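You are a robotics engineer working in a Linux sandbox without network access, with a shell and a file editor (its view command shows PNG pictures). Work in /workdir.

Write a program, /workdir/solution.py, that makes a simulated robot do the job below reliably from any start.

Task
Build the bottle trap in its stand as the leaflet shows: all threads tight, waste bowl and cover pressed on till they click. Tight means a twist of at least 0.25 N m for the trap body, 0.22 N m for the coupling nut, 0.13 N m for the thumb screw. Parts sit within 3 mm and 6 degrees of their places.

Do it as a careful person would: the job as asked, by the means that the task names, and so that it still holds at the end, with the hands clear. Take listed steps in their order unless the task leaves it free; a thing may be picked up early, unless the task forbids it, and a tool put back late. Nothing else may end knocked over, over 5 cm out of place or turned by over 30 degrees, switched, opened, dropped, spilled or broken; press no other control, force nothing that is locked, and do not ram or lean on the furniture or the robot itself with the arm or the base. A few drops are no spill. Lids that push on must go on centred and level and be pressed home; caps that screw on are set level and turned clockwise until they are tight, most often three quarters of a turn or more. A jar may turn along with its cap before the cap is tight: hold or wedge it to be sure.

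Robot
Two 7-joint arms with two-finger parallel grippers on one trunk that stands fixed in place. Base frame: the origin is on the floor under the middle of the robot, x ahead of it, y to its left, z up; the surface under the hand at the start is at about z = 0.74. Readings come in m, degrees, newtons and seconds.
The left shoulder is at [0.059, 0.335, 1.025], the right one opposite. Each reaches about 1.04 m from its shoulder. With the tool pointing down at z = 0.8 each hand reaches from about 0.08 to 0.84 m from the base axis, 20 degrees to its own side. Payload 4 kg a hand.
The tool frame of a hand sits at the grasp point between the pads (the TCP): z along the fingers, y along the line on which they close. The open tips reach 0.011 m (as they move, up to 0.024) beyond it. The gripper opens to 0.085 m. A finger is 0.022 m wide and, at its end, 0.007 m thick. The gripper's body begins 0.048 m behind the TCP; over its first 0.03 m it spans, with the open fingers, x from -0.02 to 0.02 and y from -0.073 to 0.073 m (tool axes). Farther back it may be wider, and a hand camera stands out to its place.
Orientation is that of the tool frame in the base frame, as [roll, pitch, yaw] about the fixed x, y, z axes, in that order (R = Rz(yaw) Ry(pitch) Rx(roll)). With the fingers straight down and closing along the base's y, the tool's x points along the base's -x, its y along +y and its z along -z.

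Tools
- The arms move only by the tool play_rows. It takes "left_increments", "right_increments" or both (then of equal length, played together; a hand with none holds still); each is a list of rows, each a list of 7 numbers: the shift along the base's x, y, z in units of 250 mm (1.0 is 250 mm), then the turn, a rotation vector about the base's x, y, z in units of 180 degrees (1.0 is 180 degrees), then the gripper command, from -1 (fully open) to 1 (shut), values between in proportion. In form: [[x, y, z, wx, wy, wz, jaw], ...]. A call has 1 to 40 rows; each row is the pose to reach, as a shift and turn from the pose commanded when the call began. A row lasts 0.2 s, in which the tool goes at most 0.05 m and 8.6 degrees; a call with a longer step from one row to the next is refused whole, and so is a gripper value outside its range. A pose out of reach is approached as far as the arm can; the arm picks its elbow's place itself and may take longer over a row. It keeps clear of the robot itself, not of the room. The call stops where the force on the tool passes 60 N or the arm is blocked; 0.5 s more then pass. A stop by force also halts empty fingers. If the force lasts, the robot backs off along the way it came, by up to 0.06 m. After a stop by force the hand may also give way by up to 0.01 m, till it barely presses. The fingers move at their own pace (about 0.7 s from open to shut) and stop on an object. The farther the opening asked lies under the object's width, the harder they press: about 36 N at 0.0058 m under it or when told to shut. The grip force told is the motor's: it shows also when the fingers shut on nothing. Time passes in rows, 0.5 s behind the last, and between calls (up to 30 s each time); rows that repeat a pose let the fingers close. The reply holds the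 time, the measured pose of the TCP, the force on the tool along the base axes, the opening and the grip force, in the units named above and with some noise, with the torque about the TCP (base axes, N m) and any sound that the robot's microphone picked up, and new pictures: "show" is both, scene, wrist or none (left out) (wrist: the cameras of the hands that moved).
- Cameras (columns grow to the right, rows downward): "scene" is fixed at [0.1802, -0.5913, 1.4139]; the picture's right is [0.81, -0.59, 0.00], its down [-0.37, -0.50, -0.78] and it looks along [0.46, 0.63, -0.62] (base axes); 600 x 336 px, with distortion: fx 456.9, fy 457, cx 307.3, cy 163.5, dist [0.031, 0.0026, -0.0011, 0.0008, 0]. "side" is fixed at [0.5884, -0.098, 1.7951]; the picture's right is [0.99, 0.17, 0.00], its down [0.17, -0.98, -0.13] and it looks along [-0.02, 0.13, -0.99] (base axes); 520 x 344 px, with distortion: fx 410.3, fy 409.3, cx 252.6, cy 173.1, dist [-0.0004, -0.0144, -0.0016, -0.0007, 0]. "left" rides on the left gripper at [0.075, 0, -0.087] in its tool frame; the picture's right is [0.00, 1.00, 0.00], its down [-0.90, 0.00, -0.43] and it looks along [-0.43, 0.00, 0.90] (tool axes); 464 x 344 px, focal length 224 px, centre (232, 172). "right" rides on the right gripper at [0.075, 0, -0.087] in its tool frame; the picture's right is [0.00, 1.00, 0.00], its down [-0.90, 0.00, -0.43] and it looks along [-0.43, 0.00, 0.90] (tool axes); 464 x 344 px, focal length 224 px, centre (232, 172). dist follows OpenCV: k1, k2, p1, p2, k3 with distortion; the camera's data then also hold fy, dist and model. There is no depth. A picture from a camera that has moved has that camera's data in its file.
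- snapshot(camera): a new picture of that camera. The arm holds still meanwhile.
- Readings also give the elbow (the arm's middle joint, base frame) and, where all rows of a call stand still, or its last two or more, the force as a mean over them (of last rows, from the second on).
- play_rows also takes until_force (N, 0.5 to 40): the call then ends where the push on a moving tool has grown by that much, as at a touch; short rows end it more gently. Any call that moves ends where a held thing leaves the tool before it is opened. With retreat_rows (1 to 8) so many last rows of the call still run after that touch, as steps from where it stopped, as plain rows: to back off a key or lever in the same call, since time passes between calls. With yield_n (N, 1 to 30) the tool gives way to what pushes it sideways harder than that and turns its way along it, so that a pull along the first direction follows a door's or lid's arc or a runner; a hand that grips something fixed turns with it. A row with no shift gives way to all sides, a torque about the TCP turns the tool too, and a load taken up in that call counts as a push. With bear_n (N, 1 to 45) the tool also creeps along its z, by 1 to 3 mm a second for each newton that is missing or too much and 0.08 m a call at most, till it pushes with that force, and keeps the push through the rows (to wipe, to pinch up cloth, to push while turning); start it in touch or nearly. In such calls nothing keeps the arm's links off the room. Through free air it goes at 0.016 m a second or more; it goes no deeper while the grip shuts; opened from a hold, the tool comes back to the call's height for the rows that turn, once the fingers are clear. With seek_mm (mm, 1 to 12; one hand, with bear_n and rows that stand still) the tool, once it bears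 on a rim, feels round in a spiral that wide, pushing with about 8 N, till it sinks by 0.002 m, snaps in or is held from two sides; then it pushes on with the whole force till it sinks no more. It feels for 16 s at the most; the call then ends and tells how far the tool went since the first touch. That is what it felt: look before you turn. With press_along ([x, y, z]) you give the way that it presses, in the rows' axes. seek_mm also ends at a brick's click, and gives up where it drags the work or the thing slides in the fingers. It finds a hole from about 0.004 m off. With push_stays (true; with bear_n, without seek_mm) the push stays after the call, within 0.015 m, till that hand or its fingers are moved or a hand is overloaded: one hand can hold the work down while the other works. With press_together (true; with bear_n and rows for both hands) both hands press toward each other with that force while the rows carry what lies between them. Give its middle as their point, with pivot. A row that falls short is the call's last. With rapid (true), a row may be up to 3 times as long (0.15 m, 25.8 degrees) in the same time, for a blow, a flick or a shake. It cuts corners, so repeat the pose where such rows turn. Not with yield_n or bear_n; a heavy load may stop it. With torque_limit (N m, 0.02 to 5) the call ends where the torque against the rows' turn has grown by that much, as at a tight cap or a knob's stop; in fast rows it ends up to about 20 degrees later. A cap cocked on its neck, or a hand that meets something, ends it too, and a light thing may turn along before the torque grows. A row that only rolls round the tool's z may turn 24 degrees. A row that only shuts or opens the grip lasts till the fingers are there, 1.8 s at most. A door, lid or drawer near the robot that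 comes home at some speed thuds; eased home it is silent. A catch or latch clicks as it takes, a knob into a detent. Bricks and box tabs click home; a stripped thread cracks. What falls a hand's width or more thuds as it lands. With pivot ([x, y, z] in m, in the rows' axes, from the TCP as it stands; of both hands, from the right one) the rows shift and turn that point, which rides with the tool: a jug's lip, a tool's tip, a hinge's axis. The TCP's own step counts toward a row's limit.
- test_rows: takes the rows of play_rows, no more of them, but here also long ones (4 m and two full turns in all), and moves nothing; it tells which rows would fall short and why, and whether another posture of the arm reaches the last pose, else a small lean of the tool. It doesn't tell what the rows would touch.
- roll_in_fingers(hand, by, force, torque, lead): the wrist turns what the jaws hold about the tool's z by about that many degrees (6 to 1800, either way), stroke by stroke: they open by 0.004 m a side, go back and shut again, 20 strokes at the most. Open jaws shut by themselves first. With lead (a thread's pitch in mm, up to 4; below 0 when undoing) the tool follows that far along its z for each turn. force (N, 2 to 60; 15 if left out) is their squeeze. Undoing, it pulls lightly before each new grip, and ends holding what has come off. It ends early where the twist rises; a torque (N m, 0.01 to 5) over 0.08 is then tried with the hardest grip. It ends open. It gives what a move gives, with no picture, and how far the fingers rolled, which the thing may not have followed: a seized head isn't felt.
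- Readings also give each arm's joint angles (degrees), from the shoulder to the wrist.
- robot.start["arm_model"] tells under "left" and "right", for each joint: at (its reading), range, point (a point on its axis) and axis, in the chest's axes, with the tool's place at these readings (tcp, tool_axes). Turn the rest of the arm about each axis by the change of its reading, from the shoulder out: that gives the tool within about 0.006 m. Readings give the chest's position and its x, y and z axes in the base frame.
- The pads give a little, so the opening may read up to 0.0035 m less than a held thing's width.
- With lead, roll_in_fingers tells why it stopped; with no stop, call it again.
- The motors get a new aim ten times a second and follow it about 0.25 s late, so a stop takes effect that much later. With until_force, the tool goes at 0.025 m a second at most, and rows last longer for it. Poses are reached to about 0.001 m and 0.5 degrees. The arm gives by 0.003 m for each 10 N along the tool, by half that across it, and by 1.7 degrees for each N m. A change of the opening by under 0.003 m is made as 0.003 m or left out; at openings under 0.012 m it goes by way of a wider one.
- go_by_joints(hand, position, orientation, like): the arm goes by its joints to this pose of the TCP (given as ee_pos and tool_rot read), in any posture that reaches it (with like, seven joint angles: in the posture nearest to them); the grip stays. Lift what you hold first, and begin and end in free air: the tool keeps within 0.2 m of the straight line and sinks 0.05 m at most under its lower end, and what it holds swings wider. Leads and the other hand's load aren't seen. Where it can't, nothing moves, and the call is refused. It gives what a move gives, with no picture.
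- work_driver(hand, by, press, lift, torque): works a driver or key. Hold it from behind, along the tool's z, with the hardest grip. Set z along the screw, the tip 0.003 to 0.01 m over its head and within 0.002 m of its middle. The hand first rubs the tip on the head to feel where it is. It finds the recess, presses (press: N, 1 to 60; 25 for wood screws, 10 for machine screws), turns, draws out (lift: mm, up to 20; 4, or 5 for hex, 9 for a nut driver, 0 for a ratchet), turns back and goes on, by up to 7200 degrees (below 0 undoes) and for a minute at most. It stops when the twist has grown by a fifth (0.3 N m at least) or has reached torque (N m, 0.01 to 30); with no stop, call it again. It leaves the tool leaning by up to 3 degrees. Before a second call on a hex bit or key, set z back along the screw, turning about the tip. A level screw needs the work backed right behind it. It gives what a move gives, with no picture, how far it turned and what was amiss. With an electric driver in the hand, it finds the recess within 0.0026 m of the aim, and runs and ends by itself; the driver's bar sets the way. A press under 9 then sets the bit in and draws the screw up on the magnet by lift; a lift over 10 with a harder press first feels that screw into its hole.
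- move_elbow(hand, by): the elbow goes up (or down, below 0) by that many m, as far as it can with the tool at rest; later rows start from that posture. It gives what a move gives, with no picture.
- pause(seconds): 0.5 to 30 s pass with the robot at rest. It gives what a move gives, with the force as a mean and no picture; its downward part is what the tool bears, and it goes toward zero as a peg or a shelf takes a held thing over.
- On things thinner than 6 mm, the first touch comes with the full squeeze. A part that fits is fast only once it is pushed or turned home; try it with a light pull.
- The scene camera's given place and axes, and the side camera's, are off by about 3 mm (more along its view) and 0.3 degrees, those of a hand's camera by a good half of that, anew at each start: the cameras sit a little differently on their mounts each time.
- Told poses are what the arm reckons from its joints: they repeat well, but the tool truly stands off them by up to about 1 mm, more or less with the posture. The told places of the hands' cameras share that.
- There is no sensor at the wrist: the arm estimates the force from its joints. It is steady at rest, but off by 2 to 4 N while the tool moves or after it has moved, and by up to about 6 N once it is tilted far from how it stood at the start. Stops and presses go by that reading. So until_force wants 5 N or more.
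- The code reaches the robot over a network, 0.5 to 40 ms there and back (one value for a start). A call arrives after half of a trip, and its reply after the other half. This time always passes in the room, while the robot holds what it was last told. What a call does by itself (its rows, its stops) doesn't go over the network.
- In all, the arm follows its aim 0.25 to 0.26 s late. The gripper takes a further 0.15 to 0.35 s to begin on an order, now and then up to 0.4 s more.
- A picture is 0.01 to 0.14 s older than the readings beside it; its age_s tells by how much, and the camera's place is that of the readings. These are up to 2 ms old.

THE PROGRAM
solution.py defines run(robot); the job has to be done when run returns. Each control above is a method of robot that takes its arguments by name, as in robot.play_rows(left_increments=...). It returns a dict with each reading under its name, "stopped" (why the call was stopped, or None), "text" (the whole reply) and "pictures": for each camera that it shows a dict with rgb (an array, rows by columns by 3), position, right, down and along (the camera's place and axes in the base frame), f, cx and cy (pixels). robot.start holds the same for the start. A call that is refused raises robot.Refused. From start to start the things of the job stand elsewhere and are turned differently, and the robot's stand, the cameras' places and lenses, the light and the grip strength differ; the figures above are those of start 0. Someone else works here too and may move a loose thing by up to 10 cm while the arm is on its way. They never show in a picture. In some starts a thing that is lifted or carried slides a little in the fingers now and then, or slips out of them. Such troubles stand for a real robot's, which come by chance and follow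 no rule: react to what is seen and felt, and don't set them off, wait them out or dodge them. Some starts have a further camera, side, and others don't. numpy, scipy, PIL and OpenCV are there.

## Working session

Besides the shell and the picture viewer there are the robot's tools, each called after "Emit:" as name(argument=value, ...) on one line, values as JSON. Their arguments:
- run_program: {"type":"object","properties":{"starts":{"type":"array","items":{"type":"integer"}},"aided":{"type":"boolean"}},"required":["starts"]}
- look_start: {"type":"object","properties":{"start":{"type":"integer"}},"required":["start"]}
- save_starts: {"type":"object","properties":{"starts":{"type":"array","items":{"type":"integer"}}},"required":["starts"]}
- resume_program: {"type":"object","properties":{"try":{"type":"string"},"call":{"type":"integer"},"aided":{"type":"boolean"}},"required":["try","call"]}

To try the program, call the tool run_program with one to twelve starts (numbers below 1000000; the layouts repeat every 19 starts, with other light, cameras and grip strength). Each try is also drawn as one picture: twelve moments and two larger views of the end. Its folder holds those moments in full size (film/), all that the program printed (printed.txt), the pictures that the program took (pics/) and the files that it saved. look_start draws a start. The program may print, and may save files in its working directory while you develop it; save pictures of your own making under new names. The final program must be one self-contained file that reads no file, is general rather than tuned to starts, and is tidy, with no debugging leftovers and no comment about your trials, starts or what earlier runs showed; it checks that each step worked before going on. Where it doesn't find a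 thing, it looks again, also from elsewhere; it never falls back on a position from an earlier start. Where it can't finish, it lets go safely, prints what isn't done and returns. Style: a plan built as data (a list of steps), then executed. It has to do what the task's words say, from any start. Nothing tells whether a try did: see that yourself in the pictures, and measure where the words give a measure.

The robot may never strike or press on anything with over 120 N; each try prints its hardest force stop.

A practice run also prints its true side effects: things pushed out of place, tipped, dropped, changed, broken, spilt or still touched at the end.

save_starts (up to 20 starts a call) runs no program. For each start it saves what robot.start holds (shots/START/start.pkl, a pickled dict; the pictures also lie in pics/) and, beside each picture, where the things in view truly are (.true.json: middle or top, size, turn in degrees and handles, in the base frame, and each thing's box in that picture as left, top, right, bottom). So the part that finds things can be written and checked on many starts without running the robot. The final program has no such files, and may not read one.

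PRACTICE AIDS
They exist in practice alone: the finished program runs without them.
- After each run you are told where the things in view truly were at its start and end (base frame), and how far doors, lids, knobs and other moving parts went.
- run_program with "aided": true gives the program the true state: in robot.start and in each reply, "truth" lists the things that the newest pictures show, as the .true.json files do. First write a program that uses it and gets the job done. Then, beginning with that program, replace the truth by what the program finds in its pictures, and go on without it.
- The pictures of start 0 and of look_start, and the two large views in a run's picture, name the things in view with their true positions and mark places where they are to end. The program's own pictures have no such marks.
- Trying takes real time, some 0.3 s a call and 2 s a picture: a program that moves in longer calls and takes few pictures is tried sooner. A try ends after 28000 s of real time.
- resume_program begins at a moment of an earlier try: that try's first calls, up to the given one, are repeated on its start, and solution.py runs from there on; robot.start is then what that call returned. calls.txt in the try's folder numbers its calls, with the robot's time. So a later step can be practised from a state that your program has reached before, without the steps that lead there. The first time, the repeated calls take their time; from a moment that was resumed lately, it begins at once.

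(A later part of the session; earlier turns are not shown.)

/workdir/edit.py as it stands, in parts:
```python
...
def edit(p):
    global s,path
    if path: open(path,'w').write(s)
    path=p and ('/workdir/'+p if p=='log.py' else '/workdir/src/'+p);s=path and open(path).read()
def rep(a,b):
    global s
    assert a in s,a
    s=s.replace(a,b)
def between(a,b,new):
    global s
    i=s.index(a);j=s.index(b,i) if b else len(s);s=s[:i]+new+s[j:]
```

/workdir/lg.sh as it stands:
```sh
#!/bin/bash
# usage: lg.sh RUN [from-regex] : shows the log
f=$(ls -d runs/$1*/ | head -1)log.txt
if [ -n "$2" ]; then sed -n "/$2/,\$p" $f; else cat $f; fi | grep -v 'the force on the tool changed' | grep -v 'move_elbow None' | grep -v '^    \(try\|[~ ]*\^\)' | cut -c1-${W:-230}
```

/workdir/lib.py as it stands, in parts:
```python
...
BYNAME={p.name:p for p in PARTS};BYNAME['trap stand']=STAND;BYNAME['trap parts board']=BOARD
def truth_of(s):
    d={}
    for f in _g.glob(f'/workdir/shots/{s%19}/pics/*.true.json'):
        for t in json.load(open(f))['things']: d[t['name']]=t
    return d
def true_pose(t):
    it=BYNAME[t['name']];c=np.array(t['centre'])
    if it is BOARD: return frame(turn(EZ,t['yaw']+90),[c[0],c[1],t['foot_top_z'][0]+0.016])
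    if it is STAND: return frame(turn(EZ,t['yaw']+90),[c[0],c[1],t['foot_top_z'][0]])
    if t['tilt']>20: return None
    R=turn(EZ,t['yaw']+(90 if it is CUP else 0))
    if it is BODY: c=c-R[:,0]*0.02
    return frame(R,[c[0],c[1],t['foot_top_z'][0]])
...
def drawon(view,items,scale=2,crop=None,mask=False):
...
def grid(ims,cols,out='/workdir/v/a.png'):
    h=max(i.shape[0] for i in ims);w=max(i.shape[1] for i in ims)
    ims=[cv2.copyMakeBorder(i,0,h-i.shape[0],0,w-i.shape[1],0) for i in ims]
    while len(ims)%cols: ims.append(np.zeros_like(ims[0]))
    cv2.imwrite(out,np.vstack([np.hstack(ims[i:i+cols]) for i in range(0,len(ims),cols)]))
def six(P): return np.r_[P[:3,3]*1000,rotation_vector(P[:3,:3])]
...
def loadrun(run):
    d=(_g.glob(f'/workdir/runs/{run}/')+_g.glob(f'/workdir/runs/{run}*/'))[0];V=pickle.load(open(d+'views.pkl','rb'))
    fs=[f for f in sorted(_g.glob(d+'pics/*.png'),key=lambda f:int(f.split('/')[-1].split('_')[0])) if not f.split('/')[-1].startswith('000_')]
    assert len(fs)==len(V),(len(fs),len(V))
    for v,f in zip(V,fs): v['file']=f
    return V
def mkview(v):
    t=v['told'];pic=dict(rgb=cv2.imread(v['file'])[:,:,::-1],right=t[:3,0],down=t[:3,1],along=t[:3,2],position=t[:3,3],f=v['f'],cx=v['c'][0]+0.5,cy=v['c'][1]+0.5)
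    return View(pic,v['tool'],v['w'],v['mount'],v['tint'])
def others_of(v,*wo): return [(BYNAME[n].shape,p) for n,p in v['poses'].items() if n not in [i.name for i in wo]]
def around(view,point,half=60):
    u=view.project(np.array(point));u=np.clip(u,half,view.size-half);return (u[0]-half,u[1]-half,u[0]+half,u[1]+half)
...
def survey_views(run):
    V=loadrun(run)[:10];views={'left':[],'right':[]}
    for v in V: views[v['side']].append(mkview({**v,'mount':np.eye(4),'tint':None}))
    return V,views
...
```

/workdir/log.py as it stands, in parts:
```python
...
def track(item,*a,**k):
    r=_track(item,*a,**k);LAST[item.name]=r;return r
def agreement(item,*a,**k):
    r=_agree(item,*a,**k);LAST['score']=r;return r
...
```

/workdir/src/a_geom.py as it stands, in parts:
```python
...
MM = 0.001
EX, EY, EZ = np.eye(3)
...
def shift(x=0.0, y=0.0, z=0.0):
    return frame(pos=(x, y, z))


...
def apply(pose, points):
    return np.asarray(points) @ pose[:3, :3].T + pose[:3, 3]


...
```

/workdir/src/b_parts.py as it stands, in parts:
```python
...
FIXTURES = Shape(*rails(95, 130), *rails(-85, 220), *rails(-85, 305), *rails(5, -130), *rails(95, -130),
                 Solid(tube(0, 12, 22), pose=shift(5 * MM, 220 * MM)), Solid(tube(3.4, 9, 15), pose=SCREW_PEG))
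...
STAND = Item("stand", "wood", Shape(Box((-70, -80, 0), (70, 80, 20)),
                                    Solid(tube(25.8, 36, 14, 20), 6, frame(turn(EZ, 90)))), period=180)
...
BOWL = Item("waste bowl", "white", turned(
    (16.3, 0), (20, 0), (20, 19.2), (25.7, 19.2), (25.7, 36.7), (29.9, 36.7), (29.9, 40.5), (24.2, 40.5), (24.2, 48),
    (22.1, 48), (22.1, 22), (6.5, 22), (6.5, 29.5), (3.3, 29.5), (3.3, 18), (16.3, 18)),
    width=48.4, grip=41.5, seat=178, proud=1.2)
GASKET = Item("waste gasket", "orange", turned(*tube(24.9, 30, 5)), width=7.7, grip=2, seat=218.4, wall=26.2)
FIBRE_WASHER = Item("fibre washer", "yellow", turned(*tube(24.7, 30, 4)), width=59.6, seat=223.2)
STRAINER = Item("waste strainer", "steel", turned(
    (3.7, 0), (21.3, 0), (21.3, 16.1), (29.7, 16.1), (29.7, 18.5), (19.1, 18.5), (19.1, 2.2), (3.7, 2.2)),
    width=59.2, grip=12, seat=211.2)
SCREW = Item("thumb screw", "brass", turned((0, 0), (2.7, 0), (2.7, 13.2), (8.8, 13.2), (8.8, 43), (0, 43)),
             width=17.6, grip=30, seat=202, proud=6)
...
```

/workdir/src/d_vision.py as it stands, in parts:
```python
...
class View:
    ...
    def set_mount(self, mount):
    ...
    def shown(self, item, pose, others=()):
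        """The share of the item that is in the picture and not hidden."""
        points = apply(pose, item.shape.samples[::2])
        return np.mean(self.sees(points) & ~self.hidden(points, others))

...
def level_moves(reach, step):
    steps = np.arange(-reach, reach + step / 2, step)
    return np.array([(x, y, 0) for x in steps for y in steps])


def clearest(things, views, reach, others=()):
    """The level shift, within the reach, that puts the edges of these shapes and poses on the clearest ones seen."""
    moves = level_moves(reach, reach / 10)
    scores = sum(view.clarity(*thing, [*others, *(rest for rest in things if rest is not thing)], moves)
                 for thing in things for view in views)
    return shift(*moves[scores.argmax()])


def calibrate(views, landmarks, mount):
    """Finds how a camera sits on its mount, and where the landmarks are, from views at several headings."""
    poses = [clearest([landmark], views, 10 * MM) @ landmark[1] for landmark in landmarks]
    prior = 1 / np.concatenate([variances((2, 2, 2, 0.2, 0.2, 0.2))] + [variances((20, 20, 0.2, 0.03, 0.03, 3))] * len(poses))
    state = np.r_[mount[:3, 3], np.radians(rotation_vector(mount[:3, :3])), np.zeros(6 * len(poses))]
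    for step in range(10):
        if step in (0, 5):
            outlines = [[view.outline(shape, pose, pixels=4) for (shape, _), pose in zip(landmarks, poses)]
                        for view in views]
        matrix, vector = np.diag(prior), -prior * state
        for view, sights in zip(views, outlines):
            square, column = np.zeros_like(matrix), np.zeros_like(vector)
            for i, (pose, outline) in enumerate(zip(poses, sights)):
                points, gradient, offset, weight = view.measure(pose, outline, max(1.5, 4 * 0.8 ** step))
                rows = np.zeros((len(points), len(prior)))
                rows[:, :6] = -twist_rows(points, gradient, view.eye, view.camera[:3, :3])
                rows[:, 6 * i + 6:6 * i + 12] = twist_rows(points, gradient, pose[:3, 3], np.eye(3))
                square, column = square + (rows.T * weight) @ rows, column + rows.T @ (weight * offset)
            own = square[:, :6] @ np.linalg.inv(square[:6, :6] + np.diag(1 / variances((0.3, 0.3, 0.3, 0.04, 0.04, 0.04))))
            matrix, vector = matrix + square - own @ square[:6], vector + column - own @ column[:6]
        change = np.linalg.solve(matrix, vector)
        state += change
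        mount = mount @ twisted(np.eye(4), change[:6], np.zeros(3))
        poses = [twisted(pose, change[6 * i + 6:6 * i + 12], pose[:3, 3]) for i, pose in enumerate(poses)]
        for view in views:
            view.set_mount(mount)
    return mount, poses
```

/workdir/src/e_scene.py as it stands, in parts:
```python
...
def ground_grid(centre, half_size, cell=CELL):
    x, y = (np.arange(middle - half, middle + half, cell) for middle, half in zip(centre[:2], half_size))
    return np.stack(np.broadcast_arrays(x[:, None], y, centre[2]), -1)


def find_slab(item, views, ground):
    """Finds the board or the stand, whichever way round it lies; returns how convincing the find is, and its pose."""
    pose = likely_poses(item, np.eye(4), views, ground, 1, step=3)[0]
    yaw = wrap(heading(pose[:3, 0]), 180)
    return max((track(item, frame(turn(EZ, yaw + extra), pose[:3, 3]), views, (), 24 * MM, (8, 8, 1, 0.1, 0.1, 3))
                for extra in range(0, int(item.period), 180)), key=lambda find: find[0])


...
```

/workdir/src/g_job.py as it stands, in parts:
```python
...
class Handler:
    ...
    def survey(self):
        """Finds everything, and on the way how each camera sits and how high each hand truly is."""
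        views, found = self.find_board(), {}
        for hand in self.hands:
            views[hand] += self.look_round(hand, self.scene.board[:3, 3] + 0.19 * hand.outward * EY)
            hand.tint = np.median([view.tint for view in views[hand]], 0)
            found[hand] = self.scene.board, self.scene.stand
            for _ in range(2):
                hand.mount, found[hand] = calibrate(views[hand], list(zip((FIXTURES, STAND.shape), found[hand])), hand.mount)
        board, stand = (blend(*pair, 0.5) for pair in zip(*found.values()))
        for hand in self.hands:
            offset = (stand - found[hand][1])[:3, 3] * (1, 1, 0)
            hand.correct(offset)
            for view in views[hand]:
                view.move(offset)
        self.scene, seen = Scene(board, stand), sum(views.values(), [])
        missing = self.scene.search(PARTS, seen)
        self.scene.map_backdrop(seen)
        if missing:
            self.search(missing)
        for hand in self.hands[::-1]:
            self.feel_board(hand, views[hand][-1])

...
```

View /workdir/v/a.png

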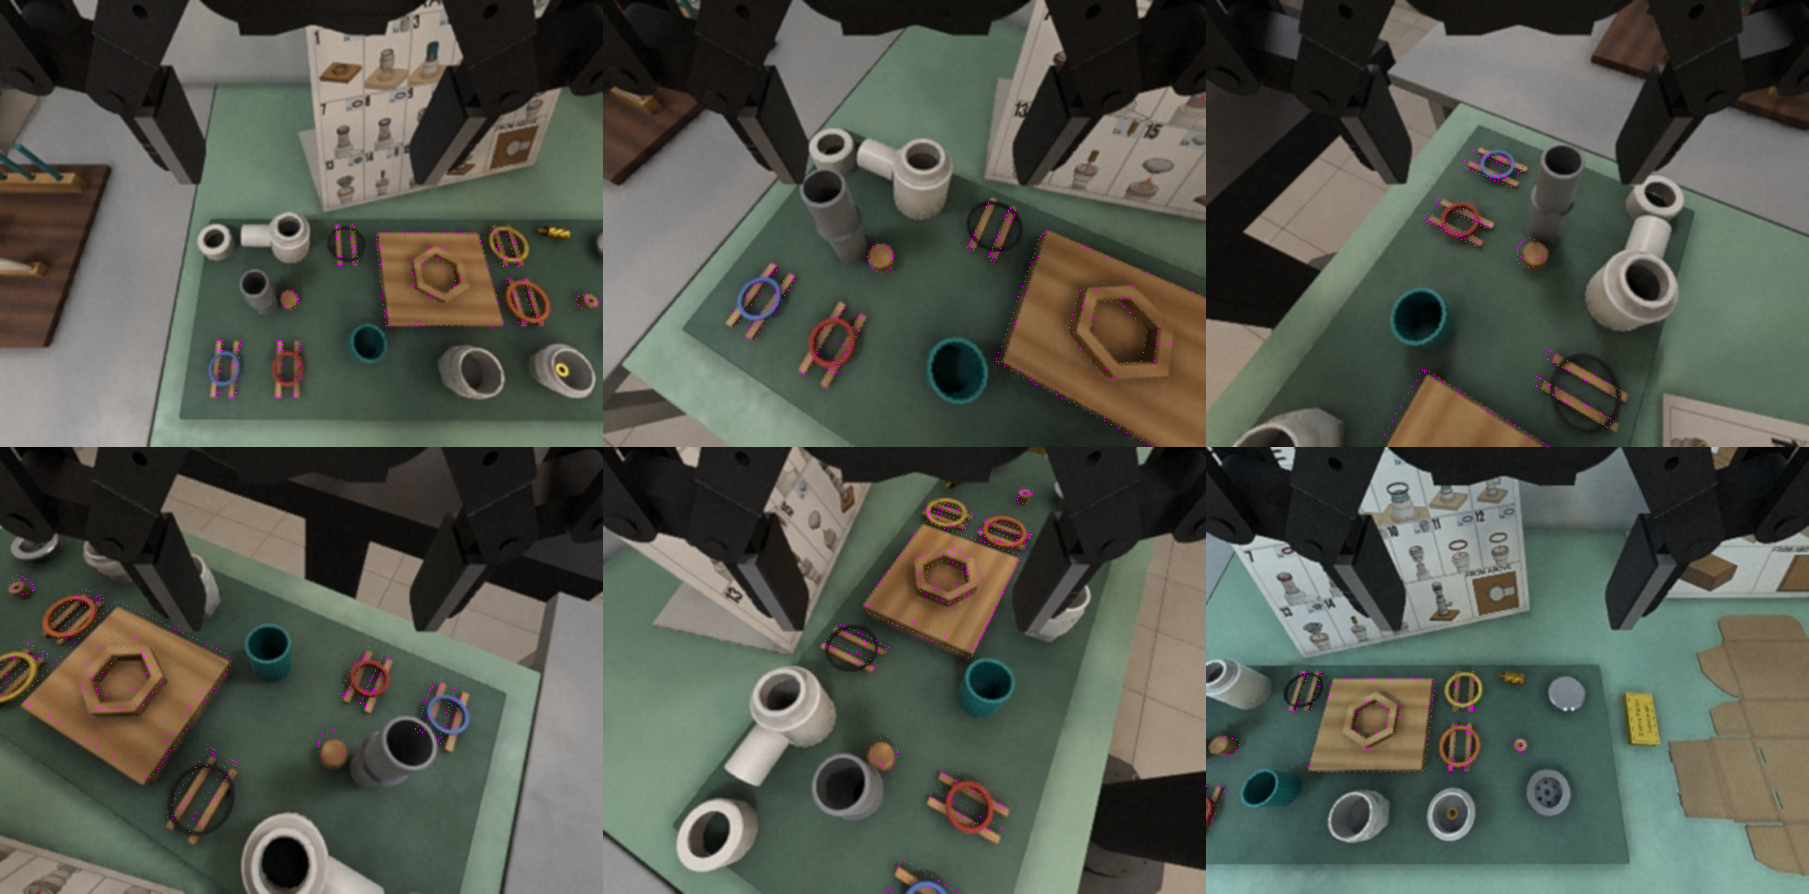

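```bash
cd /workdir && cat edit.py && python3 - <<'E'
from edit import *
edit('d_vision.py')
between('def calibrate(views, landmarks, mount):','    prior = 1 / np.concatenate(','''def rough_mount(views, landmarks):
    """The shift of a camera across its tool with which views at several headings agree best on the landmarks."""
    moves, side = level_moves(16 * MM, MM), 33
    maps = np.reshape([[view.clarity(*landmark, moves=moves) for view in views] for landmark in landmarks],
                      (len(landmarks), len(views), side, side))

    def clarity(offset):
        cells = [(view.tool[:2, :3] @ offset) / MM for view in views]
        return sum(sum(ndimage.shift(seen, by, order=1) for seen, by in zip(row, cells)).max() for row in maps)

    to_camera = views[0].told[:3, :3].T @ views[0].tool[:3, :3]
    return shift(*to_camera @ max(level_moves(9 * MM, MM), key=clarity))


def calibrate(views, landmarks, mount):
    """Finds how a camera sits on its mount, and where the landmarks are, from views at several headings."""
    for view in views:
        view.set_mount(mount)
    poses = [clearest([landmark], views, 10 * MM) @ landmark[1] for landmark in landmarks]
''')
edit(None)
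E
sed -n '/^def rough_mount/,/prior = 1/p' src/d_vision.py
cat > w1.py <<'E'
from lib import *
import sys
for run in ['055_start1','055_start3','055_start9']:
  V,views=survey_views(run)
  T=truth_of(int(run.split('start')[1]));print(run,six(true_pose(T['trap parts board'])),six(true_pose(T['trap stand'])))
  board,stand=V[2]['board'],V[2]['stand']
  for side in views:
    found=(board,stand);t=time.time();m=rough_mount(views[side],list(zip((FIXTURES,STAND.shape),found)));print(six(m),time.time()-t)
    for k in range(2):
        m,found=calibrate(views[side],list(zip((FIXTURES,STAND.shape),found)),m)
        print(side,k,six(m),six(found[0]),six(found[1]))
E
python3 w1.py
```

```text
s=None;path=None
def edit(p):
    global s,path
    if path: open(path,'w').write(s)
    path=p and ('/workdir/'+p if p=='log.py' else '/workdir/src/'+p);s=path and open(path).read()
def rep(a,b):
    global s
    assert a in s,a
    s=s.replace(a,b)
def between(a,b,new):
    global s
    i=s.index(a);j=s.index(b,i) if b else len(s);s=s[:i]+new+s[j:]
def rough_mount(views, landmarks):
    """The shift of a camera across its tool with which views at several headings agree best on the landmarks."""
    moves, side = level_moves(16 * MM, MM), 33
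    maps = np.reshape([[view.clarity(*landmark, moves=moves) for view in views] for landmark in landmarks],
                      (len(landmarks), len(views), side, side))

    def clarity(offset):
        cells = [(view.tool[:2, :3] @ offset) / MM for view in views]
        return sum(sum(ndimage.shift(seen, by, order=1) for seen, by in zip(row, cells)).max() for row in maps)

    to_camera = views[0].told[:3, :3].T @ views[0].tool[:3, :3]
    return shift(*to_camera @ max(level_moves(9 * MM, MM), key=clarity))


def calibrate(views, landmarks, mount):
    """Finds how a camera sits on its mount, and where the landmarks are, from views at several headings."""
    for view in views:
        view.set_mount(mount)
    poses = [clearest([landmark], views, 10 * MM) @ landmark[1] for landmark in landmarks]
    prior = 1 / np.concatenate([variances((2, 2, 2, 0.2, 0.2, 0.2))] + [variances((20, 20, 0.2, 0.03, 0.03, 3))] * len(poses))
055_start1 [546.   1. 756.   0.   0.   0.] [586.   1. 756.   0.   0.   0.]
[3.006 2.705 1.285 0.    0.    0.   ] 1.4884765148162842
left 0 [ 2.306  2.467  0.889 -0.11   0.159  0.037] [544.799  -0.575 756.148  -0.034  -0.003  -0.193] [584.959  -0.919 755.849   0.001  -0.007  -0.143]
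left 1 [ 2.298  2.45   0.858 -0.114  0.16   0.038] [544.803  -0.567 756.238  -0.044  -0.007  -0.192] [584.963  -0.983 755.756  -0.001  -0.005  -0.156]
[0.001 0.903 0.429 0.    0.    0.   ] 1.453679084777832
right 0 [-0.722  1.374 -2.086 -0.036  0.056  0.041] [545.588   1.26  756.124  -0.015  -0.001   0.117] [585.632   1.822 755.851   0.003  -0.008   0.078]
right 1 [-0.701  1.417 -2.086 -0.028  0.055  0.038] [545.575   1.247 756.216  -0.009  -0.003   0.117] [585.636   1.879 755.735   0.003  -0.006   0.078]
055_start3 [596. -49. 756.   0.   0.   0.] [636. -49. 756.   0.   0.   0.]
[1.999 0.904 0.431 0.    0.    0.   ] 1.2814998626708984
left 0 [ 1.028  1.098 -1.145 -0.04   0.167  0.052] [596.209 -51.306 756.182  -0.021   0.01    0.134] [636.234 -51.407 755.803   0.     -0.009   0.15 ]
left 1 [ 0.998  1.13  -1.202 -0.036  0.171  0.053] [596.207 -51.288 756.291  -0.029   0.007   0.138] [636.241 -51.491 755.678  -0.001  -0.008   0.148]
[-0.002  1.805  0.862  0.     0.     0.   ] 1.2215001583099365
right 0 [-0.82   2.217 -2.702 -0.071  0.087  0.007] [595.282 -48.609 756.126  -0.003   0.012   0.022] [635.503 -48.165 755.84    0.001  -0.006   0.045]
right 1 [-0.78   2.246 -2.726 -0.066  0.082  0.005] [595.281 -48.62  756.219   0.005   0.012   0.023] [635.516 -48.099 755.712   0.003  -0.002   0.044]
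055_start9 [546.   1. 756.   0.   0.   0.] [586.   1. 756.   0.   0.   0.]
[ 0. -0. -0.  0.  0.  0.] 1.2945375442504883
left 0 [ 0.647  0.33  -0.941  0.066 -0.125 -0.063] [546.258  -0.467 756.129   0.011  -0.015  -0.11 ] [586.462  -0.754 755.861   0.01   -0.006  -0.107]
left 1 [ 0.649  0.345 -0.983  0.067 -0.127 -0.063] [546.252  -0.464 756.208   0.009  -0.017  -0.107] [586.462  -0.812 755.771   0.01   -0.004  -0.115]
[1.    0.902 0.431 0.    0.    0.   ] 1.2416965961456299
right 0 [0.573 1.29  0.331 0.047 0.041 0.014] [544.949   1.613 756.175   0.023  -0.019   0.22 ] [585.007   2.309 755.822   0.009  -0.005   0.219]
right 1 [0.568 1.323 0.35  0.054 0.042 0.013] [544.929   1.586 756.307   0.033  -0.023   0.221] [585.005   2.358 755.688   0.008  -0.002   0.219]
```

```bash
cd /workdir && python3 - <<'E'
from edit import *
edit('g_job.py')
rep('''            found[hand] = self.scene.board, self.scene.stand
            for _ in range(2):
                hand.mount, found[hand] = calibrate(views[hand], list(zip((FIXTURES, STAND.shape), found[hand])), hand.mount)
''','''            landmarks = [(FIXTURES, self.scene.board), (STAND.shape, self.scene.stand)]
            hand.mount = hand.mount @ rough_mount(views[hand], landmarks)
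            for _ in range(2):
                hand.mount, landmarks = calibrate(views[hand], landmarks, hand.mount)
            found[hand] = [pose for _, pose in landmarks]
''')
edit('d_vision.py')
rep('''    return mount, poses''','''    return mount, [(shape, pose) for (shape, _), pose in zip(landmarks, poses)]''')
edit(None)
E
W=175 ./lg.sh 055_start3 'place ==== waste strainer' | head -70
```

```text
 980 1299.7  place ==== waste strainer
 980 1299.7    pick waste strainer right pitch 0 w 59 cost 4.0 posture [ 0.48 38.61 -6.51] -> [ 0.7  94.89 -3.64]
 984 1306.8      confirm: 0.73/0.81 [ 526.1 -265.8  756.1] yaw 0.0 tilt 0.1 TRUE [ 526. -265.] yaw -136.0 tilt 0 z [0.756, 0.775]
 987 1309.7      confirm: 0.75/0.81 [ 525.8 -266.1  756.1] yaw 0.0 tilt 0.2 TRUE [ 526. -265.] yaw -136.0 tilt 0 z [0.756, 0.775]
 995 1317.0      grip: r [ 526.3 -266.   787.6] F[0.6 0.1 1. ] T[-0.13  0.08  0.27] w 59.2 g 37
 999 1322.2    check_held: in hand [-0.1 -0.1 31.5] axis [  0.13  -0.15 -57.3 ] | [589.  -76.9 994.9] yaw 14.8 tilt 0.2 TRUE [589. -75.] yaw -121.0 tilt 0 z [0.995, 1.014]
 999 1322.2    find_tower: shown 0.35 stand 0.76 yaw -0.0/-90.0 | waste bowl 0.71 [637.1 -49.6 933.7] yaw -0.0 tilt 0.0 TRUE [637. -48.] yaw 123.0 tilt 0 z [0.934, 0.982]
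1009 1331.2    feel: False r [ 636.6  -50.2 1002.3] F[-0.6  0.6  0.2] T[-0.26 -0.08  0.26] w 59.2 g 37 goal [ 637.2  -49.8 1002.9] foot 970.8
1009 1331.2    let_go  part [636.5 -50.  970.8] yaw 14.8 tilt 0.1
1013 1334.2    inspect: True 0.61 [636.3 -49.7 966.8] yaw 14.8 tilt 2.6 vs [637.1 -49.6 966.9] TRUE [636. -48.] yaw -120.0 tilt 0 z [0.967, 0.986]
1013 1334.2  place ==== thumb screw
1013 1334.2    relocate ('thumb screw', {})
1013 1334.2      pick thumb screw left pitch 90 w 18 cost 4.4 posture [ 0.68 70.03 94.92] -> [ 0.63 60.1   3.74]
1019 1348.9        confirm: 0.52/0.59 [ 514.5 -170.1  764.9] yaw -52.1 tilt 90.0 TRUE [ 532. -155.] yaw -51.0 tilt 90 z [0.754, 0.776]
1022 1351.8        confirm: 0.73/0.59 [ 513.9 -169.7  764.9] yaw -52.2 tilt 90.0 TRUE [ 532. -155.] yaw -51.0 tilt 90 z [0.754, 0.776]
1034 1362.0        grip: l [ 531.2 -156.2  782.7] F[-0.8  1.4  1.6] T[-0.31 -0.23 -0.1 ] w 17.6 g 37
1039 1369.0      check_held: in hand [22.3  1.1 17.7] axis [-57.3    0.1    0.16] | [ 498.2 -145.6 1014.1] yaw 38.7 tilt 89.9 TRUE [ 485. -128.] yaw 39.0 tilt 90 z [1.003, 1.0
1041 1373.9      feel: True l [ 485.9 -125.9  782.8] F[-1.1  1.   1.1] T[-0.24 -0.3   0.2 ] w 17.6 g 36 goal [ 486.3 -126.3  778.7] foot 764.9
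1041 1373.9      let_go  part [ 499.  -144.   764.9] yaw 38.8 tilt 89.9
1043 1375.7      search ['thumb screw']
1060 1405.7      search: [('thumb screw', '[ 500.  -144.7  764.9] yaw 37.2 tilt 90.0', 'TRUE [ 486. -125.] yaw 39.0 tilt 90 z [0.753, 0.777]')]
1060 1405.7    pick thumb screw left pitch 40 w 18 cost 2.9 posture [ 0.37 42.39 -1.89] -> [  0.54  31.54 -50.65]
1065 1418.2      confirm: 0.47/0.59 [ 500.  -144.7  764.9] yaw 37.2 tilt 90.0 TRUE [ 486. -125.] yaw 39.0 tilt 90 z [0.753, 0.777]
1069 1425.2      confirm: 0.59/0.59 [ 500.2 -143.2  765.2] yaw 39.3 tilt 90.0 TRUE [ 486. -125.] yaw 39.0 tilt 90 z [0.753, 0.777]
1085 1438.8      grip: l [ 468.7 -105.   781.8] F[ 1.1 -0.5  1. ] T[ 0.08 -0.19 -0.15] w 18.1 g 37
1090 1448.2    check_held: in hand [-26.2   0.2  60.6] axis [ 36.91   0.5  -43.83] | [586.  -36.8 984. ] yaw -105.2 tilt 0.2 TRUE [585. -37.] yaw -169.0 tilt 2 z [0.999, 1.043
1090 1448.2    find_tower: shown 0.14 stand 0.76 yaw -0.0/-90.0 | waste strainer 0.56 [634.9 -48.6 966.9] yaw 14.8 tilt 0.0 TRUE [636. -48.] yaw -120.0 tilt 0 z [0.967, 0.986]
1100 1458.5    feel: False l [ 616.5  -43.  1022.9] F[ 0.7 -0.6 -0.4] T[-0.06 -0.01  0.07] w 18.1 g 37 goal [ 616.7  -43.  1022.9] foot 959.8
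1100 1458.5    let_go  part [635.  -48.7 959.8] yaw -105.2 tilt 0.3
1115 1479.5      find_tower: shown 0.71 stand 0.78 yaw -0.0/-90.0 | waste strainer 0.52 [635.8 -48.6 966.9] yaw 14.8 tilt 0.0 TRUE [637. -48.] yaw -120.0 tilt 0 z [0.967, 0.98
1115 1479.5    examine: False 0.43/0.59 [636.2 -47.8 967.9] yaw -101.5 tilt 31.5 TRUE [645. -45.] yaw -164.0 tilt 41 z [0.964, 1.009]
1115 1479.5  recover #### Misplaced('the thumb screw does not sit right')
1118 1486.2  place ==== thumb screw
1118 1486.2    relocate ('thumb screw', {})
1118 1486.2    relocate ('waste cover', {})
1118 1486.2      pick waste cover right pitch 0 w 58 cost 2.9 posture [ 0.48 39.01 -3.71] -> [ 0.49 39.63 -4.66]
1122 1498.1        confirm: 0.74/0.78 [ 537.  -365.8  756.4] yaw 0.0 tilt 0.0 TRUE [ 537. -365.] yaw -23.0 tilt 0 z [0.756, 0.775]
1125 1500.9          search ['waste cover']
1139 1521.8          search: [('waste cover', '[ 597.6 -326.9  756.4] yaw 0.0 tilt 0.0', 'TRUE [ 598. -326.] yaw -23.0 tilt 0 z [0.756, 0.775]')]
1139 1521.8  recover #### Trouble('moved: waste cover')
1153 1541.2      find_tower: shown 0.65 stand 0.79 yaw -0.0/-90.0 | waste strainer 0.57 [636.4 -49.8 966.8] yaw 14.8 tilt 0.0 TRUE [637. -48.] yaw -120.0 tilt 0 z [0.967, 0.98
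1153 1541.2    examine: False 0.40/0.59 [637.9 -49.4 966.8] yaw -101.4 tilt 30.1 TRUE [645. -45.] yaw -164.0 tilt 41 z [0.964, 1.009]
1153 1541.2  place ==== thumb screw
1153 1541.2    relocate ('thumb screw', {})
1153 1541.2    relocate ('waste cover', {})
1153 1541.2      pick waste cover right pitch 0 w 58 cost 3.3 posture [  0.54  46.69 -44.12] -> [  0.54  46.51 -43.38]
1157 1552.2        confirm: 0.78/0.78 [ 597.3 -327.1  756.4] yaw 0.0 tilt 0.0 TRUE [ 598. -326.] yaw -23.0 tilt 0 z [0.756, 0.775]
1160 1555.8        confirm: 0.82/0.78 [ 597.7 -327.1  756.5] yaw 0.0 tilt 0.1 TRUE [ 598. -326.] yaw -23.0 tilt 0 z [0.756, 0.775]
1176 1569.7        grip: r [ 597.3 -327.4  785.6] F[ 1.3 -0.3 -0.2] T[-0.14  0.2   0.18] w 58.0 g 37
1180 1573.9      check_held: in hand [ 0.2  0.1 29.1] axis [  0.14  -0.19 -57.3 ] | [ 595.7 -320.3 1028.8] yaw 0.0 tilt 0.1 TRUE [ 596. -318.] yaw -23.0 tilt 1 z [1.028, 1.048
1182 1579.1      feel: True r [ 595.7 -320.6  785.5] F[1.1 0.5 0.4] T[-0.17  0.13  0.32] w 58.0 g 37 goal [ 595.9 -320.2  781.4] foot 756.4
1182 1579.1      let_go  part [ 595.9 -320.4  756.4] yaw 0.0 tilt 0.1
1184 1581.2      search ['waste cover']
1198 1600.6      search: [('waste cover', '[ 596.1 -319.9  756.4] yaw -0.0 tilt 0.0', 'TRUE [ 597. -318.] yaw -23.0 tilt 0 z [0.756, 0.775]')]
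1198 1600.6    relocate ('thumb screw', {})
1198 1600.6    relocate ('waste cover', {})
1198 1600.6      pick waste cover right pitch 0 w 58 cost 3.4 posture [ 0.54 46.49 61.66] -> [  0.54  46.49 -58.37]
1201 1608.9        confirm: 0.78/0.78 [ 596.  -319.8  756.5] yaw -0.0 tilt 0.0 TRUE [ 597. -318.] yaw -23.0 tilt 0 z [0.756, 0.775]
1204 1611.7        confirm: 0.69/0.78 [ 596.3 -320.1  756.5] yaw -0.0 tilt 0.0 TRUE [ 597. -318.] yaw -23.0 tilt 0 z [0.756, 0.775]
1220 1624.8        grip: r [ 597.  -319.9  785.4] F[ 0.8 -0.5  2.1] T[-0.12  0.17  0.1 ] w 57.3 g 37
1225 1632.8      check_held: in hand [ 0.3  0.1 28.8] axis [  0.21   0.27 -57.3 ] | [ 597.1 -319.4 1028. ] yaw 120.0 tilt 0.4 TRUE [ 597. -318.] yaw 96.0 tilt 1 z [1.027, 1.04
1227 1637.8      feel: True r [ 596.3 -320.3  785.5] F[0.  0.9 0.8] T[-0.17  0.1   0.22] w 57.3 g 36 goal [ 595.7 -320.2  781.1] foot 756.6
1227 1637.8      let_go  part [ 596.7 -319.8  756.6] yaw 120.0 tilt 0.4
1229 1639.9      search ['waste cover']
1243 1658.8      search: [('waste cover', '[ 596.5 -319.6  756.4] yaw 0.0 tilt 0.0', 'TRUE [ 597. -318.] yaw 96.0 tilt 0 z [0.756, 0.775]')]
1243 1658.8    relocate ('thumb screw', {})
1243 1658.8    relocate ('waste cover', {})
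1243 1658.8      pick waste cover right pitch 0 w 58 cost 3.5 posture [  0.54  46.55 -73.33] -> [  0.54  46.48 -73.37]
1247 1671.7        confirm: 0.76/0.78 [ 596.4 -319.7  756.4] yaw 0.0 tilt 0.0 TRUE [ 597. -318.] yaw 96.0 tilt 0 z [0.756, 0.775]
1250 1674.5        confirm: 0.79/0.78 [ 596.9 -319.6  756.5] yaw 0.0 tilt 0.0 TRUE [ 597. -318.] yaw 96.0 tilt 0 z [0.756, 0.775]
```

```bash
cd /workdir && W=175 ./lg.sh 055_start9 'place ==== waste strainer' | head -60
```

```text
 816 1048.5  place ==== waste strainer
 816 1048.5    pick waste strainer right pitch 0 w 59 cost 3.6 posture [ 0.44 34.02  0.73] -> [ 0.69 90.63  2.76]
 821 1059.8      confirm: 0.73/0.81 [ 478.  -217.8  756.1] yaw 0.0 tilt 0.1 TRUE [ 477. -217.] yaw 134.0 tilt 0 z [0.756, 0.775]
 824 1062.7      confirm: 0.75/0.81 [ 477.5 -218.2  756.1] yaw -0.0 tilt 0.2 TRUE [ 477. -217.] yaw 134.0 tilt 0 z [0.756, 0.775]
 840 1076.0      grip: r [ 478.  -218.   787.5] F[ 1.3 -0.5 -0.2] T[-0.02  0.09 -0.03] w 59.1 g 41
 844 1081.4    check_held: in hand [-0.5 -0.1 31.3] axis [  0.34   0.04 -57.3 ] | [540.2 -25.6 994.6] yaw 14.7 tilt 0.2 TRUE [540. -24.] yaw 149.0 tilt 0 z [0.994, 1.014]
 844 1081.4    find_tower: shown 0.35 stand 0.76 yaw -0.3/-90.0 | waste bowl 0.67 [587.9   0.5 933.7] yaw -0.3 tilt 0.0 TRUE [587.   2.] yaw -22.0 tilt 0 z [0.934, 0.982]
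 854 1090.7    feel: False r [ 588.     0.5 1002.4] F[-2.7 -0.4  2.1] T[ 0.15 -0.38 -0.02] w 59.1 g 41 goal [ 588.3    0.6 1002.8] foot 971.0
 854 1090.7    let_go  part [587.9   0.3 971. ] yaw 14.7 tilt 0.4
 858 1093.8    inspect: True 0.64 [587.6  -0.1 966.7] yaw 14.7 tilt 0.9 vs [587.9   0.5 966.9] TRUE [587.   2.] yaw 149.0 tilt 0 z [0.967, 0.986]
 858 1093.8  place ==== thumb screw
 858 1093.8    relocate ('thumb screw', {})
 858 1093.8      pick thumb screw right pitch 105 w 18 cost 3.8 posture [ 0.5  36.97 89.43] -> [  0.5   50.2  -44.18]
 863 1104.5        confirm: 0.55/0.68 [ 574.2 -322.3  764.9] yaw -24.4 tilt 90.0 TRUE [ 583. -301.] yaw 155.0 tilt 90 z [0.754, 0.776]
 866 1107.4        confirm: 0.71/0.68 [ 574.6 -322.   765. ] yaw -24.7 tilt 90.0 TRUE [ 583. -301.] yaw 155.0 tilt 90 z [0.754, 0.776]
 882 1120.7        grip: r [ 580.7 -307.8  784.4] F[ 0.2  0.1 -0.6] T[0.13 0.11 0.14] w 17.9 g 42
 888 1131.0      check_held: in hand [20.1  0.2 14.8] axis [-55.39   0.07  14.66] | [ 526.6 -304.8 1013.3] yaw 156.1 tilt 90.0 TRUE [ 517. -324.] yaw -24.0 tilt 90 z [1.002, 1
 890 1135.7      feel: True r [ 520.2 -319.1  784.6] F[1.1 0.5 1.9] T[-0.02 -0.01 -0.07] w 17.7 g 42 goal [ 520.6 -319.   780.1] foot 765.2
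 890 1135.7      let_go  part [ 526.7 -304.8  765.2] yaw 156.1 tilt 90.0
 892 1137.6      search ['thumb screw']
 906 1158.7      search: [('thumb screw', '[ 528.4 -304.9  765. ] yaw 155.0 tilt 90.0', 'TRUE [ 519. -324.] yaw -24.0 tilt 90 z [0.753, 0.777]')]
 906 1158.7    pick thumb screw right pitch 40 w 18 cost 3.0 posture [ 0.42 53.93 19.18] -> [  0.5   35.9  -71.82]
 910 1166.2      confirm: 0.29/0.68 [ 528.4 -304.9  765. ] yaw 155.0 tilt 90.0 TRUE [ 519. -324.] yaw -24.0 tilt 90 z [0.753, 0.777]
 913 1169.1      confirm: 0.58/0.68 [ 529.7 -303.2  765. ] yaw 155.9 tilt 90.0 TRUE [ 519. -324.] yaw -24.0 tilt 90 z [0.753, 0.777]
 929 1182.3      grip: r [ 509.7 -348.7  781.8] F[1.4 0.9 2.1] T[-0.31  0.22  0.4 ] w 17.9 g 42
 935 1195.3    check_held: in hand [-23.   -0.2  55.7] axis [ 36.61   0.09 -44.08] | [560.  -45.7 990. ] yaw -30.5 tilt 0.2 TRUE [559. -46.] yaw -149.0 tilt 1 z [1.0, 1.043]
 935 1195.3    find_tower: shown 0.18 stand 0.76 yaw -0.3/-90.0 | waste strainer 0.74 [588.    0.1 966.9] yaw 14.7 tilt 0.0 TRUE [587.   2.] yaw 149.0 tilt 0 z [0.967, 0.986]
 945 1206.0    feel: False r [ 579.3  -15.3 1017.2] F[ 0.  -1.1  1.4] T[-0.1   0.08  0.39] w 17.9 g 42 goal [ 579.1  -15.4 1017.3] foot 959.7
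 945 1206.0    let_go  part [587.9   0.6 959.7] yaw -30.0 tilt 0.4
 959 1225.9      find_tower: shown 0.59 stand 0.82 yaw -0.3/-90.0 | waste strainer 0.56 [587.9   0.6 967. ] yaw 14.7 tilt 0.0 TRUE [587.   2.] yaw 149.0 tilt 0 z [0.967, 0.986
 959 1225.9    examine: True 0.60/0.68 [587.9   0.6 963.7] yaw -30.0 tilt 0.0 TRUE [587.   2.] yaw -155.0 tilt 0 z [0.964, 1.007]
 959 1225.9  screw ==== thumb screw
 967 1243.3  recover #### TowerMoved('the waste strainer is not where it was')
 985 1272.8  recover #### TowerMoved('the stand is not to be seen')
1004 1302.0  recover #### TowerMoved('the stand is not to be seen')
1021 1329.5  screw ==== thumb screw
1034 1351.9  settle [0.3 0.4 0.3 0.3 0.3 1.2 0.6 0.3 0.2 0.3 0.1 0.3 0.6 0.3 0.9 0.3 0.3 0.6 0.2 0.4 0.5 1.  0.4 0.2 0.8 0.3 0.5 0.4 0.4 0.7 0.1 0.3 0.5 0.3 0.3 1.1 0.3 0.2 0.
 0.7 0.3 0.5 0.9 0.5 0.4 0.7 0.7]
```

```bash
cd /workdir && cat > w2.py <<'E'
from lib import *
import sys
ims=[]
for run in ['055_start3','055_start9','055_start4','055_start5','055_start6']:
  V=loadrun(run)
  for v in V:
    if v['held']=='thumb screw':
        view=mkview(v);P=v['tool']@v['in_hand'];print(run,v['call'],six(v['in_hand']))
        ims.append(drawon(view,[(SCREW.shape,P)],scale=3,crop=around(view,apply(P,EZ*0.02),70)))
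grid(ims,4)
E
python3 w2.py; for s in 3 9 4 5 6; do W=200 ./lg.sh 055_start$s 'place ==== thumb screw' | grep check_held | head -2; done
```

```text
055_start3 1039 [ 21.991  -0.044  17.727  69.1   -69.239 -69.448]
055_start3 1090 [-19.172  -0.177  48.566 103.97  104.3    38.265]
055_start9 888 [ 19.935  -0.03   14.795  58.24  -58.347 -75.688]
055_start9 935 [-18.888  -0.035  48.941 104.335 104.259  37.76 ]
055_start4 930 [  5.473  -0.002  19.209  58.066 -58.185 -75.645]
055_start4 973 [-18.173   0.139  49.166 103.825 104.237  37.44 ]
055_start5 889 [-24.389   0.013  45.613  97.241  97.612  45.417]
055_start6 963 [-18.728  -0.078  49.278 103.868 104.31   37.998]
1039 1369.0      check_held: in hand [22.3  1.1 17.7] axis [-57.3    0.1    0.16] | [ 498.2 -145.6 1014.1] yaw 38.7 tilt 89.9 TRUE [ 485. -128.] yaw 39.0 tilt 90 z [1.003, 1.026]
1090 1448.2    check_held: in hand [-26.2   0.2  60.6] axis [ 36.91   0.5  -43.83] | [586.  -36.8 984. ] yaw -105.2 tilt 0.2 TRUE [585. -37.] yaw -169.0 tilt 2 z [0.999, 1.043]
 888 1131.0      check_held: in hand [20.1  0.2 14.8] axis [-55.39   0.07  14.66] | [ 526.6 -304.8 1013.3] yaw 156.1 tilt 90.0 TRUE [ 517. -324.] yaw -24.0 tilt 90 z [1.002, 1.024]
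 935 1195.3    check_held: in hand [-23.   -0.2  55.7] axis [ 36.61   0.09 -44.08] | [560.  -45.7 990. ] yaw -30.5 tilt 0.2 TRUE [559. -46.] yaw -149.0 tilt 1 z [1.0, 1.043]
 930 1205.1      check_held: in hand [ 5.   0.4 19.2] axis [-55.35  -0.    14.81] | [ 669.1 -305.4 1016.7] yaw 128.5 tilt 93.4 TRUE [ 653. -318.] yaw 137.0 tilt 94 z [1.002, 1.028]
 973 1268.2    check_held: in hand [-18.3  -0.2  49.2] axis [ 36.77  -0.22 -43.94] | [597.6 -86.4 997.1] yaw -44.8 tilt 0.3 TRUE [598. -86.] yaw -102.0 tilt 1 z [1.0, 1.044]
 889 1171.0    check_held: in hand [-24.3   0.1  45.6] axis [ 43.95  -0.04 -36.76] | [582.7 -48.8 997.9] yaw -89.9 tilt 0.1 TRUE [583. -50.] yaw 164.0 tilt 2 z [0.997, 1.041]
1491 1880.1    check_held: in hand [-0.6  0.2 28.3] axis [  0.24  -0.26 -57.3 ] | [ 588.9  -76.4 1012.5] yaw 30.0 tilt 0.3 TRUE [589. -77.] yaw -140.0 tilt 1 z [1.012, 1.032]
 963 1242.2    check_held: in hand [-19.7  -0.2  49.2] axis [ 36.89   0.15 -43.85] | [532.   35.4 997.3] yaw -74.8 tilt 0.4 TRUE [533.  37.] yaw -148.0 tilt 1 z [0.999, 1.043]
1355 1715.8    check_held: in hand [ 1.1 -0.5 25.3] axis [ -0.04   0.1  -57.3 ] | [ 539.2   24.7 1015.5] yaw 14.1 tilt 0.2 TRUE [540.  25.] yaw -110.0 tilt 1 z [1.012, 1.032]
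```

View /workdir/v/a.png

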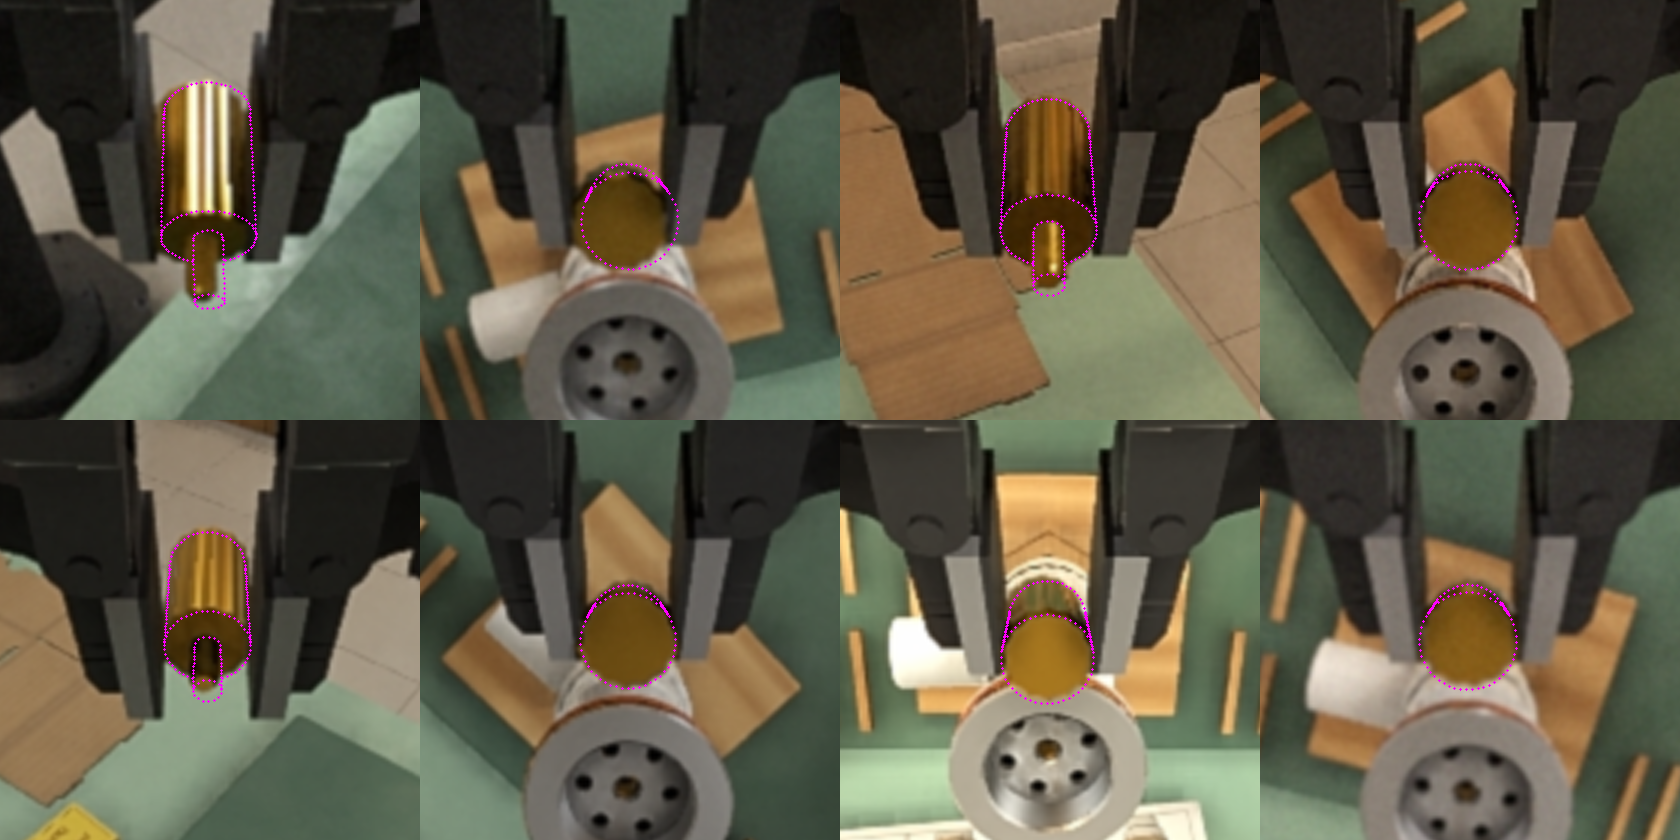

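```bash
cd /workdir && cat > w3.py <<'E'
from lib import *
ims=[]
for run in ['055_start9','055_start4','055_start5','055_start6']:
  V=loadrun(run)
  for v in V:
    view=None
    if abs(v['tool'][2,2])<0.1:
        view=mkview(v);o=[(BYNAME[n].shape,v['poses'][n]) for n in ('waste bowl','waste strainer','thumb screw','dip pipe')]
        print(run,v['call'],[(it.name,round(agreement(it,v['poses'][it.name],[view],others_of(v,it))[0],2),round(view.shown(it,v['poses'][it.name],others_of(v,it)),2)) for it in (BOWL,STRAINER,SCREW,GASKET,FIBRE_WASHER)])
        ims.append(drawon(view,o[:3],scale=1.3))
V=loadrun('055_start9');vs=[v for v in V if 967<v['call']<986];views=[mkview(v) for v in vs]
st=vs[0]['stand'];sc,P=find_slab(STAND,views,ground_grid(st[:3,3],(0.25,0.25),4*MM));print(sc,six(P),six(st))
print(track(STAND,st,views)[0],track(STAND,st,views,others_of(vs[0]))[0])
ims=ims[:5]+[drawon(v,[(STAND.shape,P)],scale=1.3) for v in views]
grid(ims,3)
E
python3 w3.py
```

```text
055_start9 967 [('waste bowl', np.float64(0.47), np.float64(0.53)), ('waste strainer', np.float64(0.33), np.float64(0.49)), ('thumb screw', np.float64(0.56), np.float64(0.67)), ('waste gasket', np.float64(0.36), np.float64(0.39)), ('fibre washer', np.float64(0.55), np.float64(0.37))]
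055_start9 1029 [('waste bowl', np.float64(0.47), np.float64(0.53)), ('waste strainer', np.float64(0.25), np.float64(0.49)), ('thumb screw', np.float64(0.59), np.float64(0.65)), ('waste gasket', np.float64(0.35), np.float64(0.39)), ('fibre washer', np.float64(0.57), np.float64(0.37))]
055_start4 257 [('waste bowl', np.float64(0.52), np.float64(1.0)), ('waste strainer', np.float64(0.58), np.float64(0.65)), ('thumb screw', np.float64(0.41), np.float64(0.84)), ('waste gasket', np.float64(0.29), np.float64(0.43)), ('fibre washer', np.float64(0.48), np.float64(0.84))]
055_start4 1002 [('waste bowl', np.float64(0.55), np.float64(0.49)), ('waste strainer', np.float64(0.49), np.float64(0.49)), ('thumb screw', np.float64(0.63), np.float64(0.67)), ('waste gasket', np.float64(0.42), np.float64(0.39)), ('fibre washer', np.float64(0.59), np.float64(0.37))]
055_start5 915 [('waste bowl', np.float64(0.46), np.float64(0.49)), ('waste strainer', np.float64(0.43), np.float64(0.45)), ('thumb screw', np.float64(0.53), np.float64(0.65)), ('waste gasket', np.float64(0.32), np.float64(0.41)), ('fibre washer', np.float64(0.5), np.float64(0.39))]
055_start5 1237 [('waste bowl', np.float64(0.5), np.float64(0.49)), ('waste strainer', np.float64(0.45), np.float64(0.47)), ('thumb screw', np.float64(0.51), np.float64(0.55)), ('waste gasket', np.float64(0.35), np.float64(0.39)), ('fibre washer', np.float64(0.59), np.float64(0.37))]
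055_start6 990 [('waste bowl', np.float64(0.06), np.float64(0.53)), ('waste strainer', np.float64(0.31), np.float64(0.45)), ('thumb screw', np.float64(0.51), np.float64(0.67)), ('waste gasket', np.float64(0.41), np.float64(0.39)), ('fibre washer', np.float64(0.52), np.float64(0.37))]
055_start6 1017 [('waste bowl', np.float64(0.12), np.float64(0.53)), ('waste strainer', np.float64(0.31), np.float64(0.45)), ('thumb screw', np.float64(0.53), np.float64(0.67)), ('waste gasket', np.float64(0.4), np.float64(0.39)), ('fibre washer', np.float64(0.54), np.float64(0.37))]
0.26106977533359144 [ 812.041 -248.925  755.778    0.      -0.003   -0.372] [587.923   0.584 755.73    0.      0.     -0.279]
0.49748898168808253 0.7831792326470352
```

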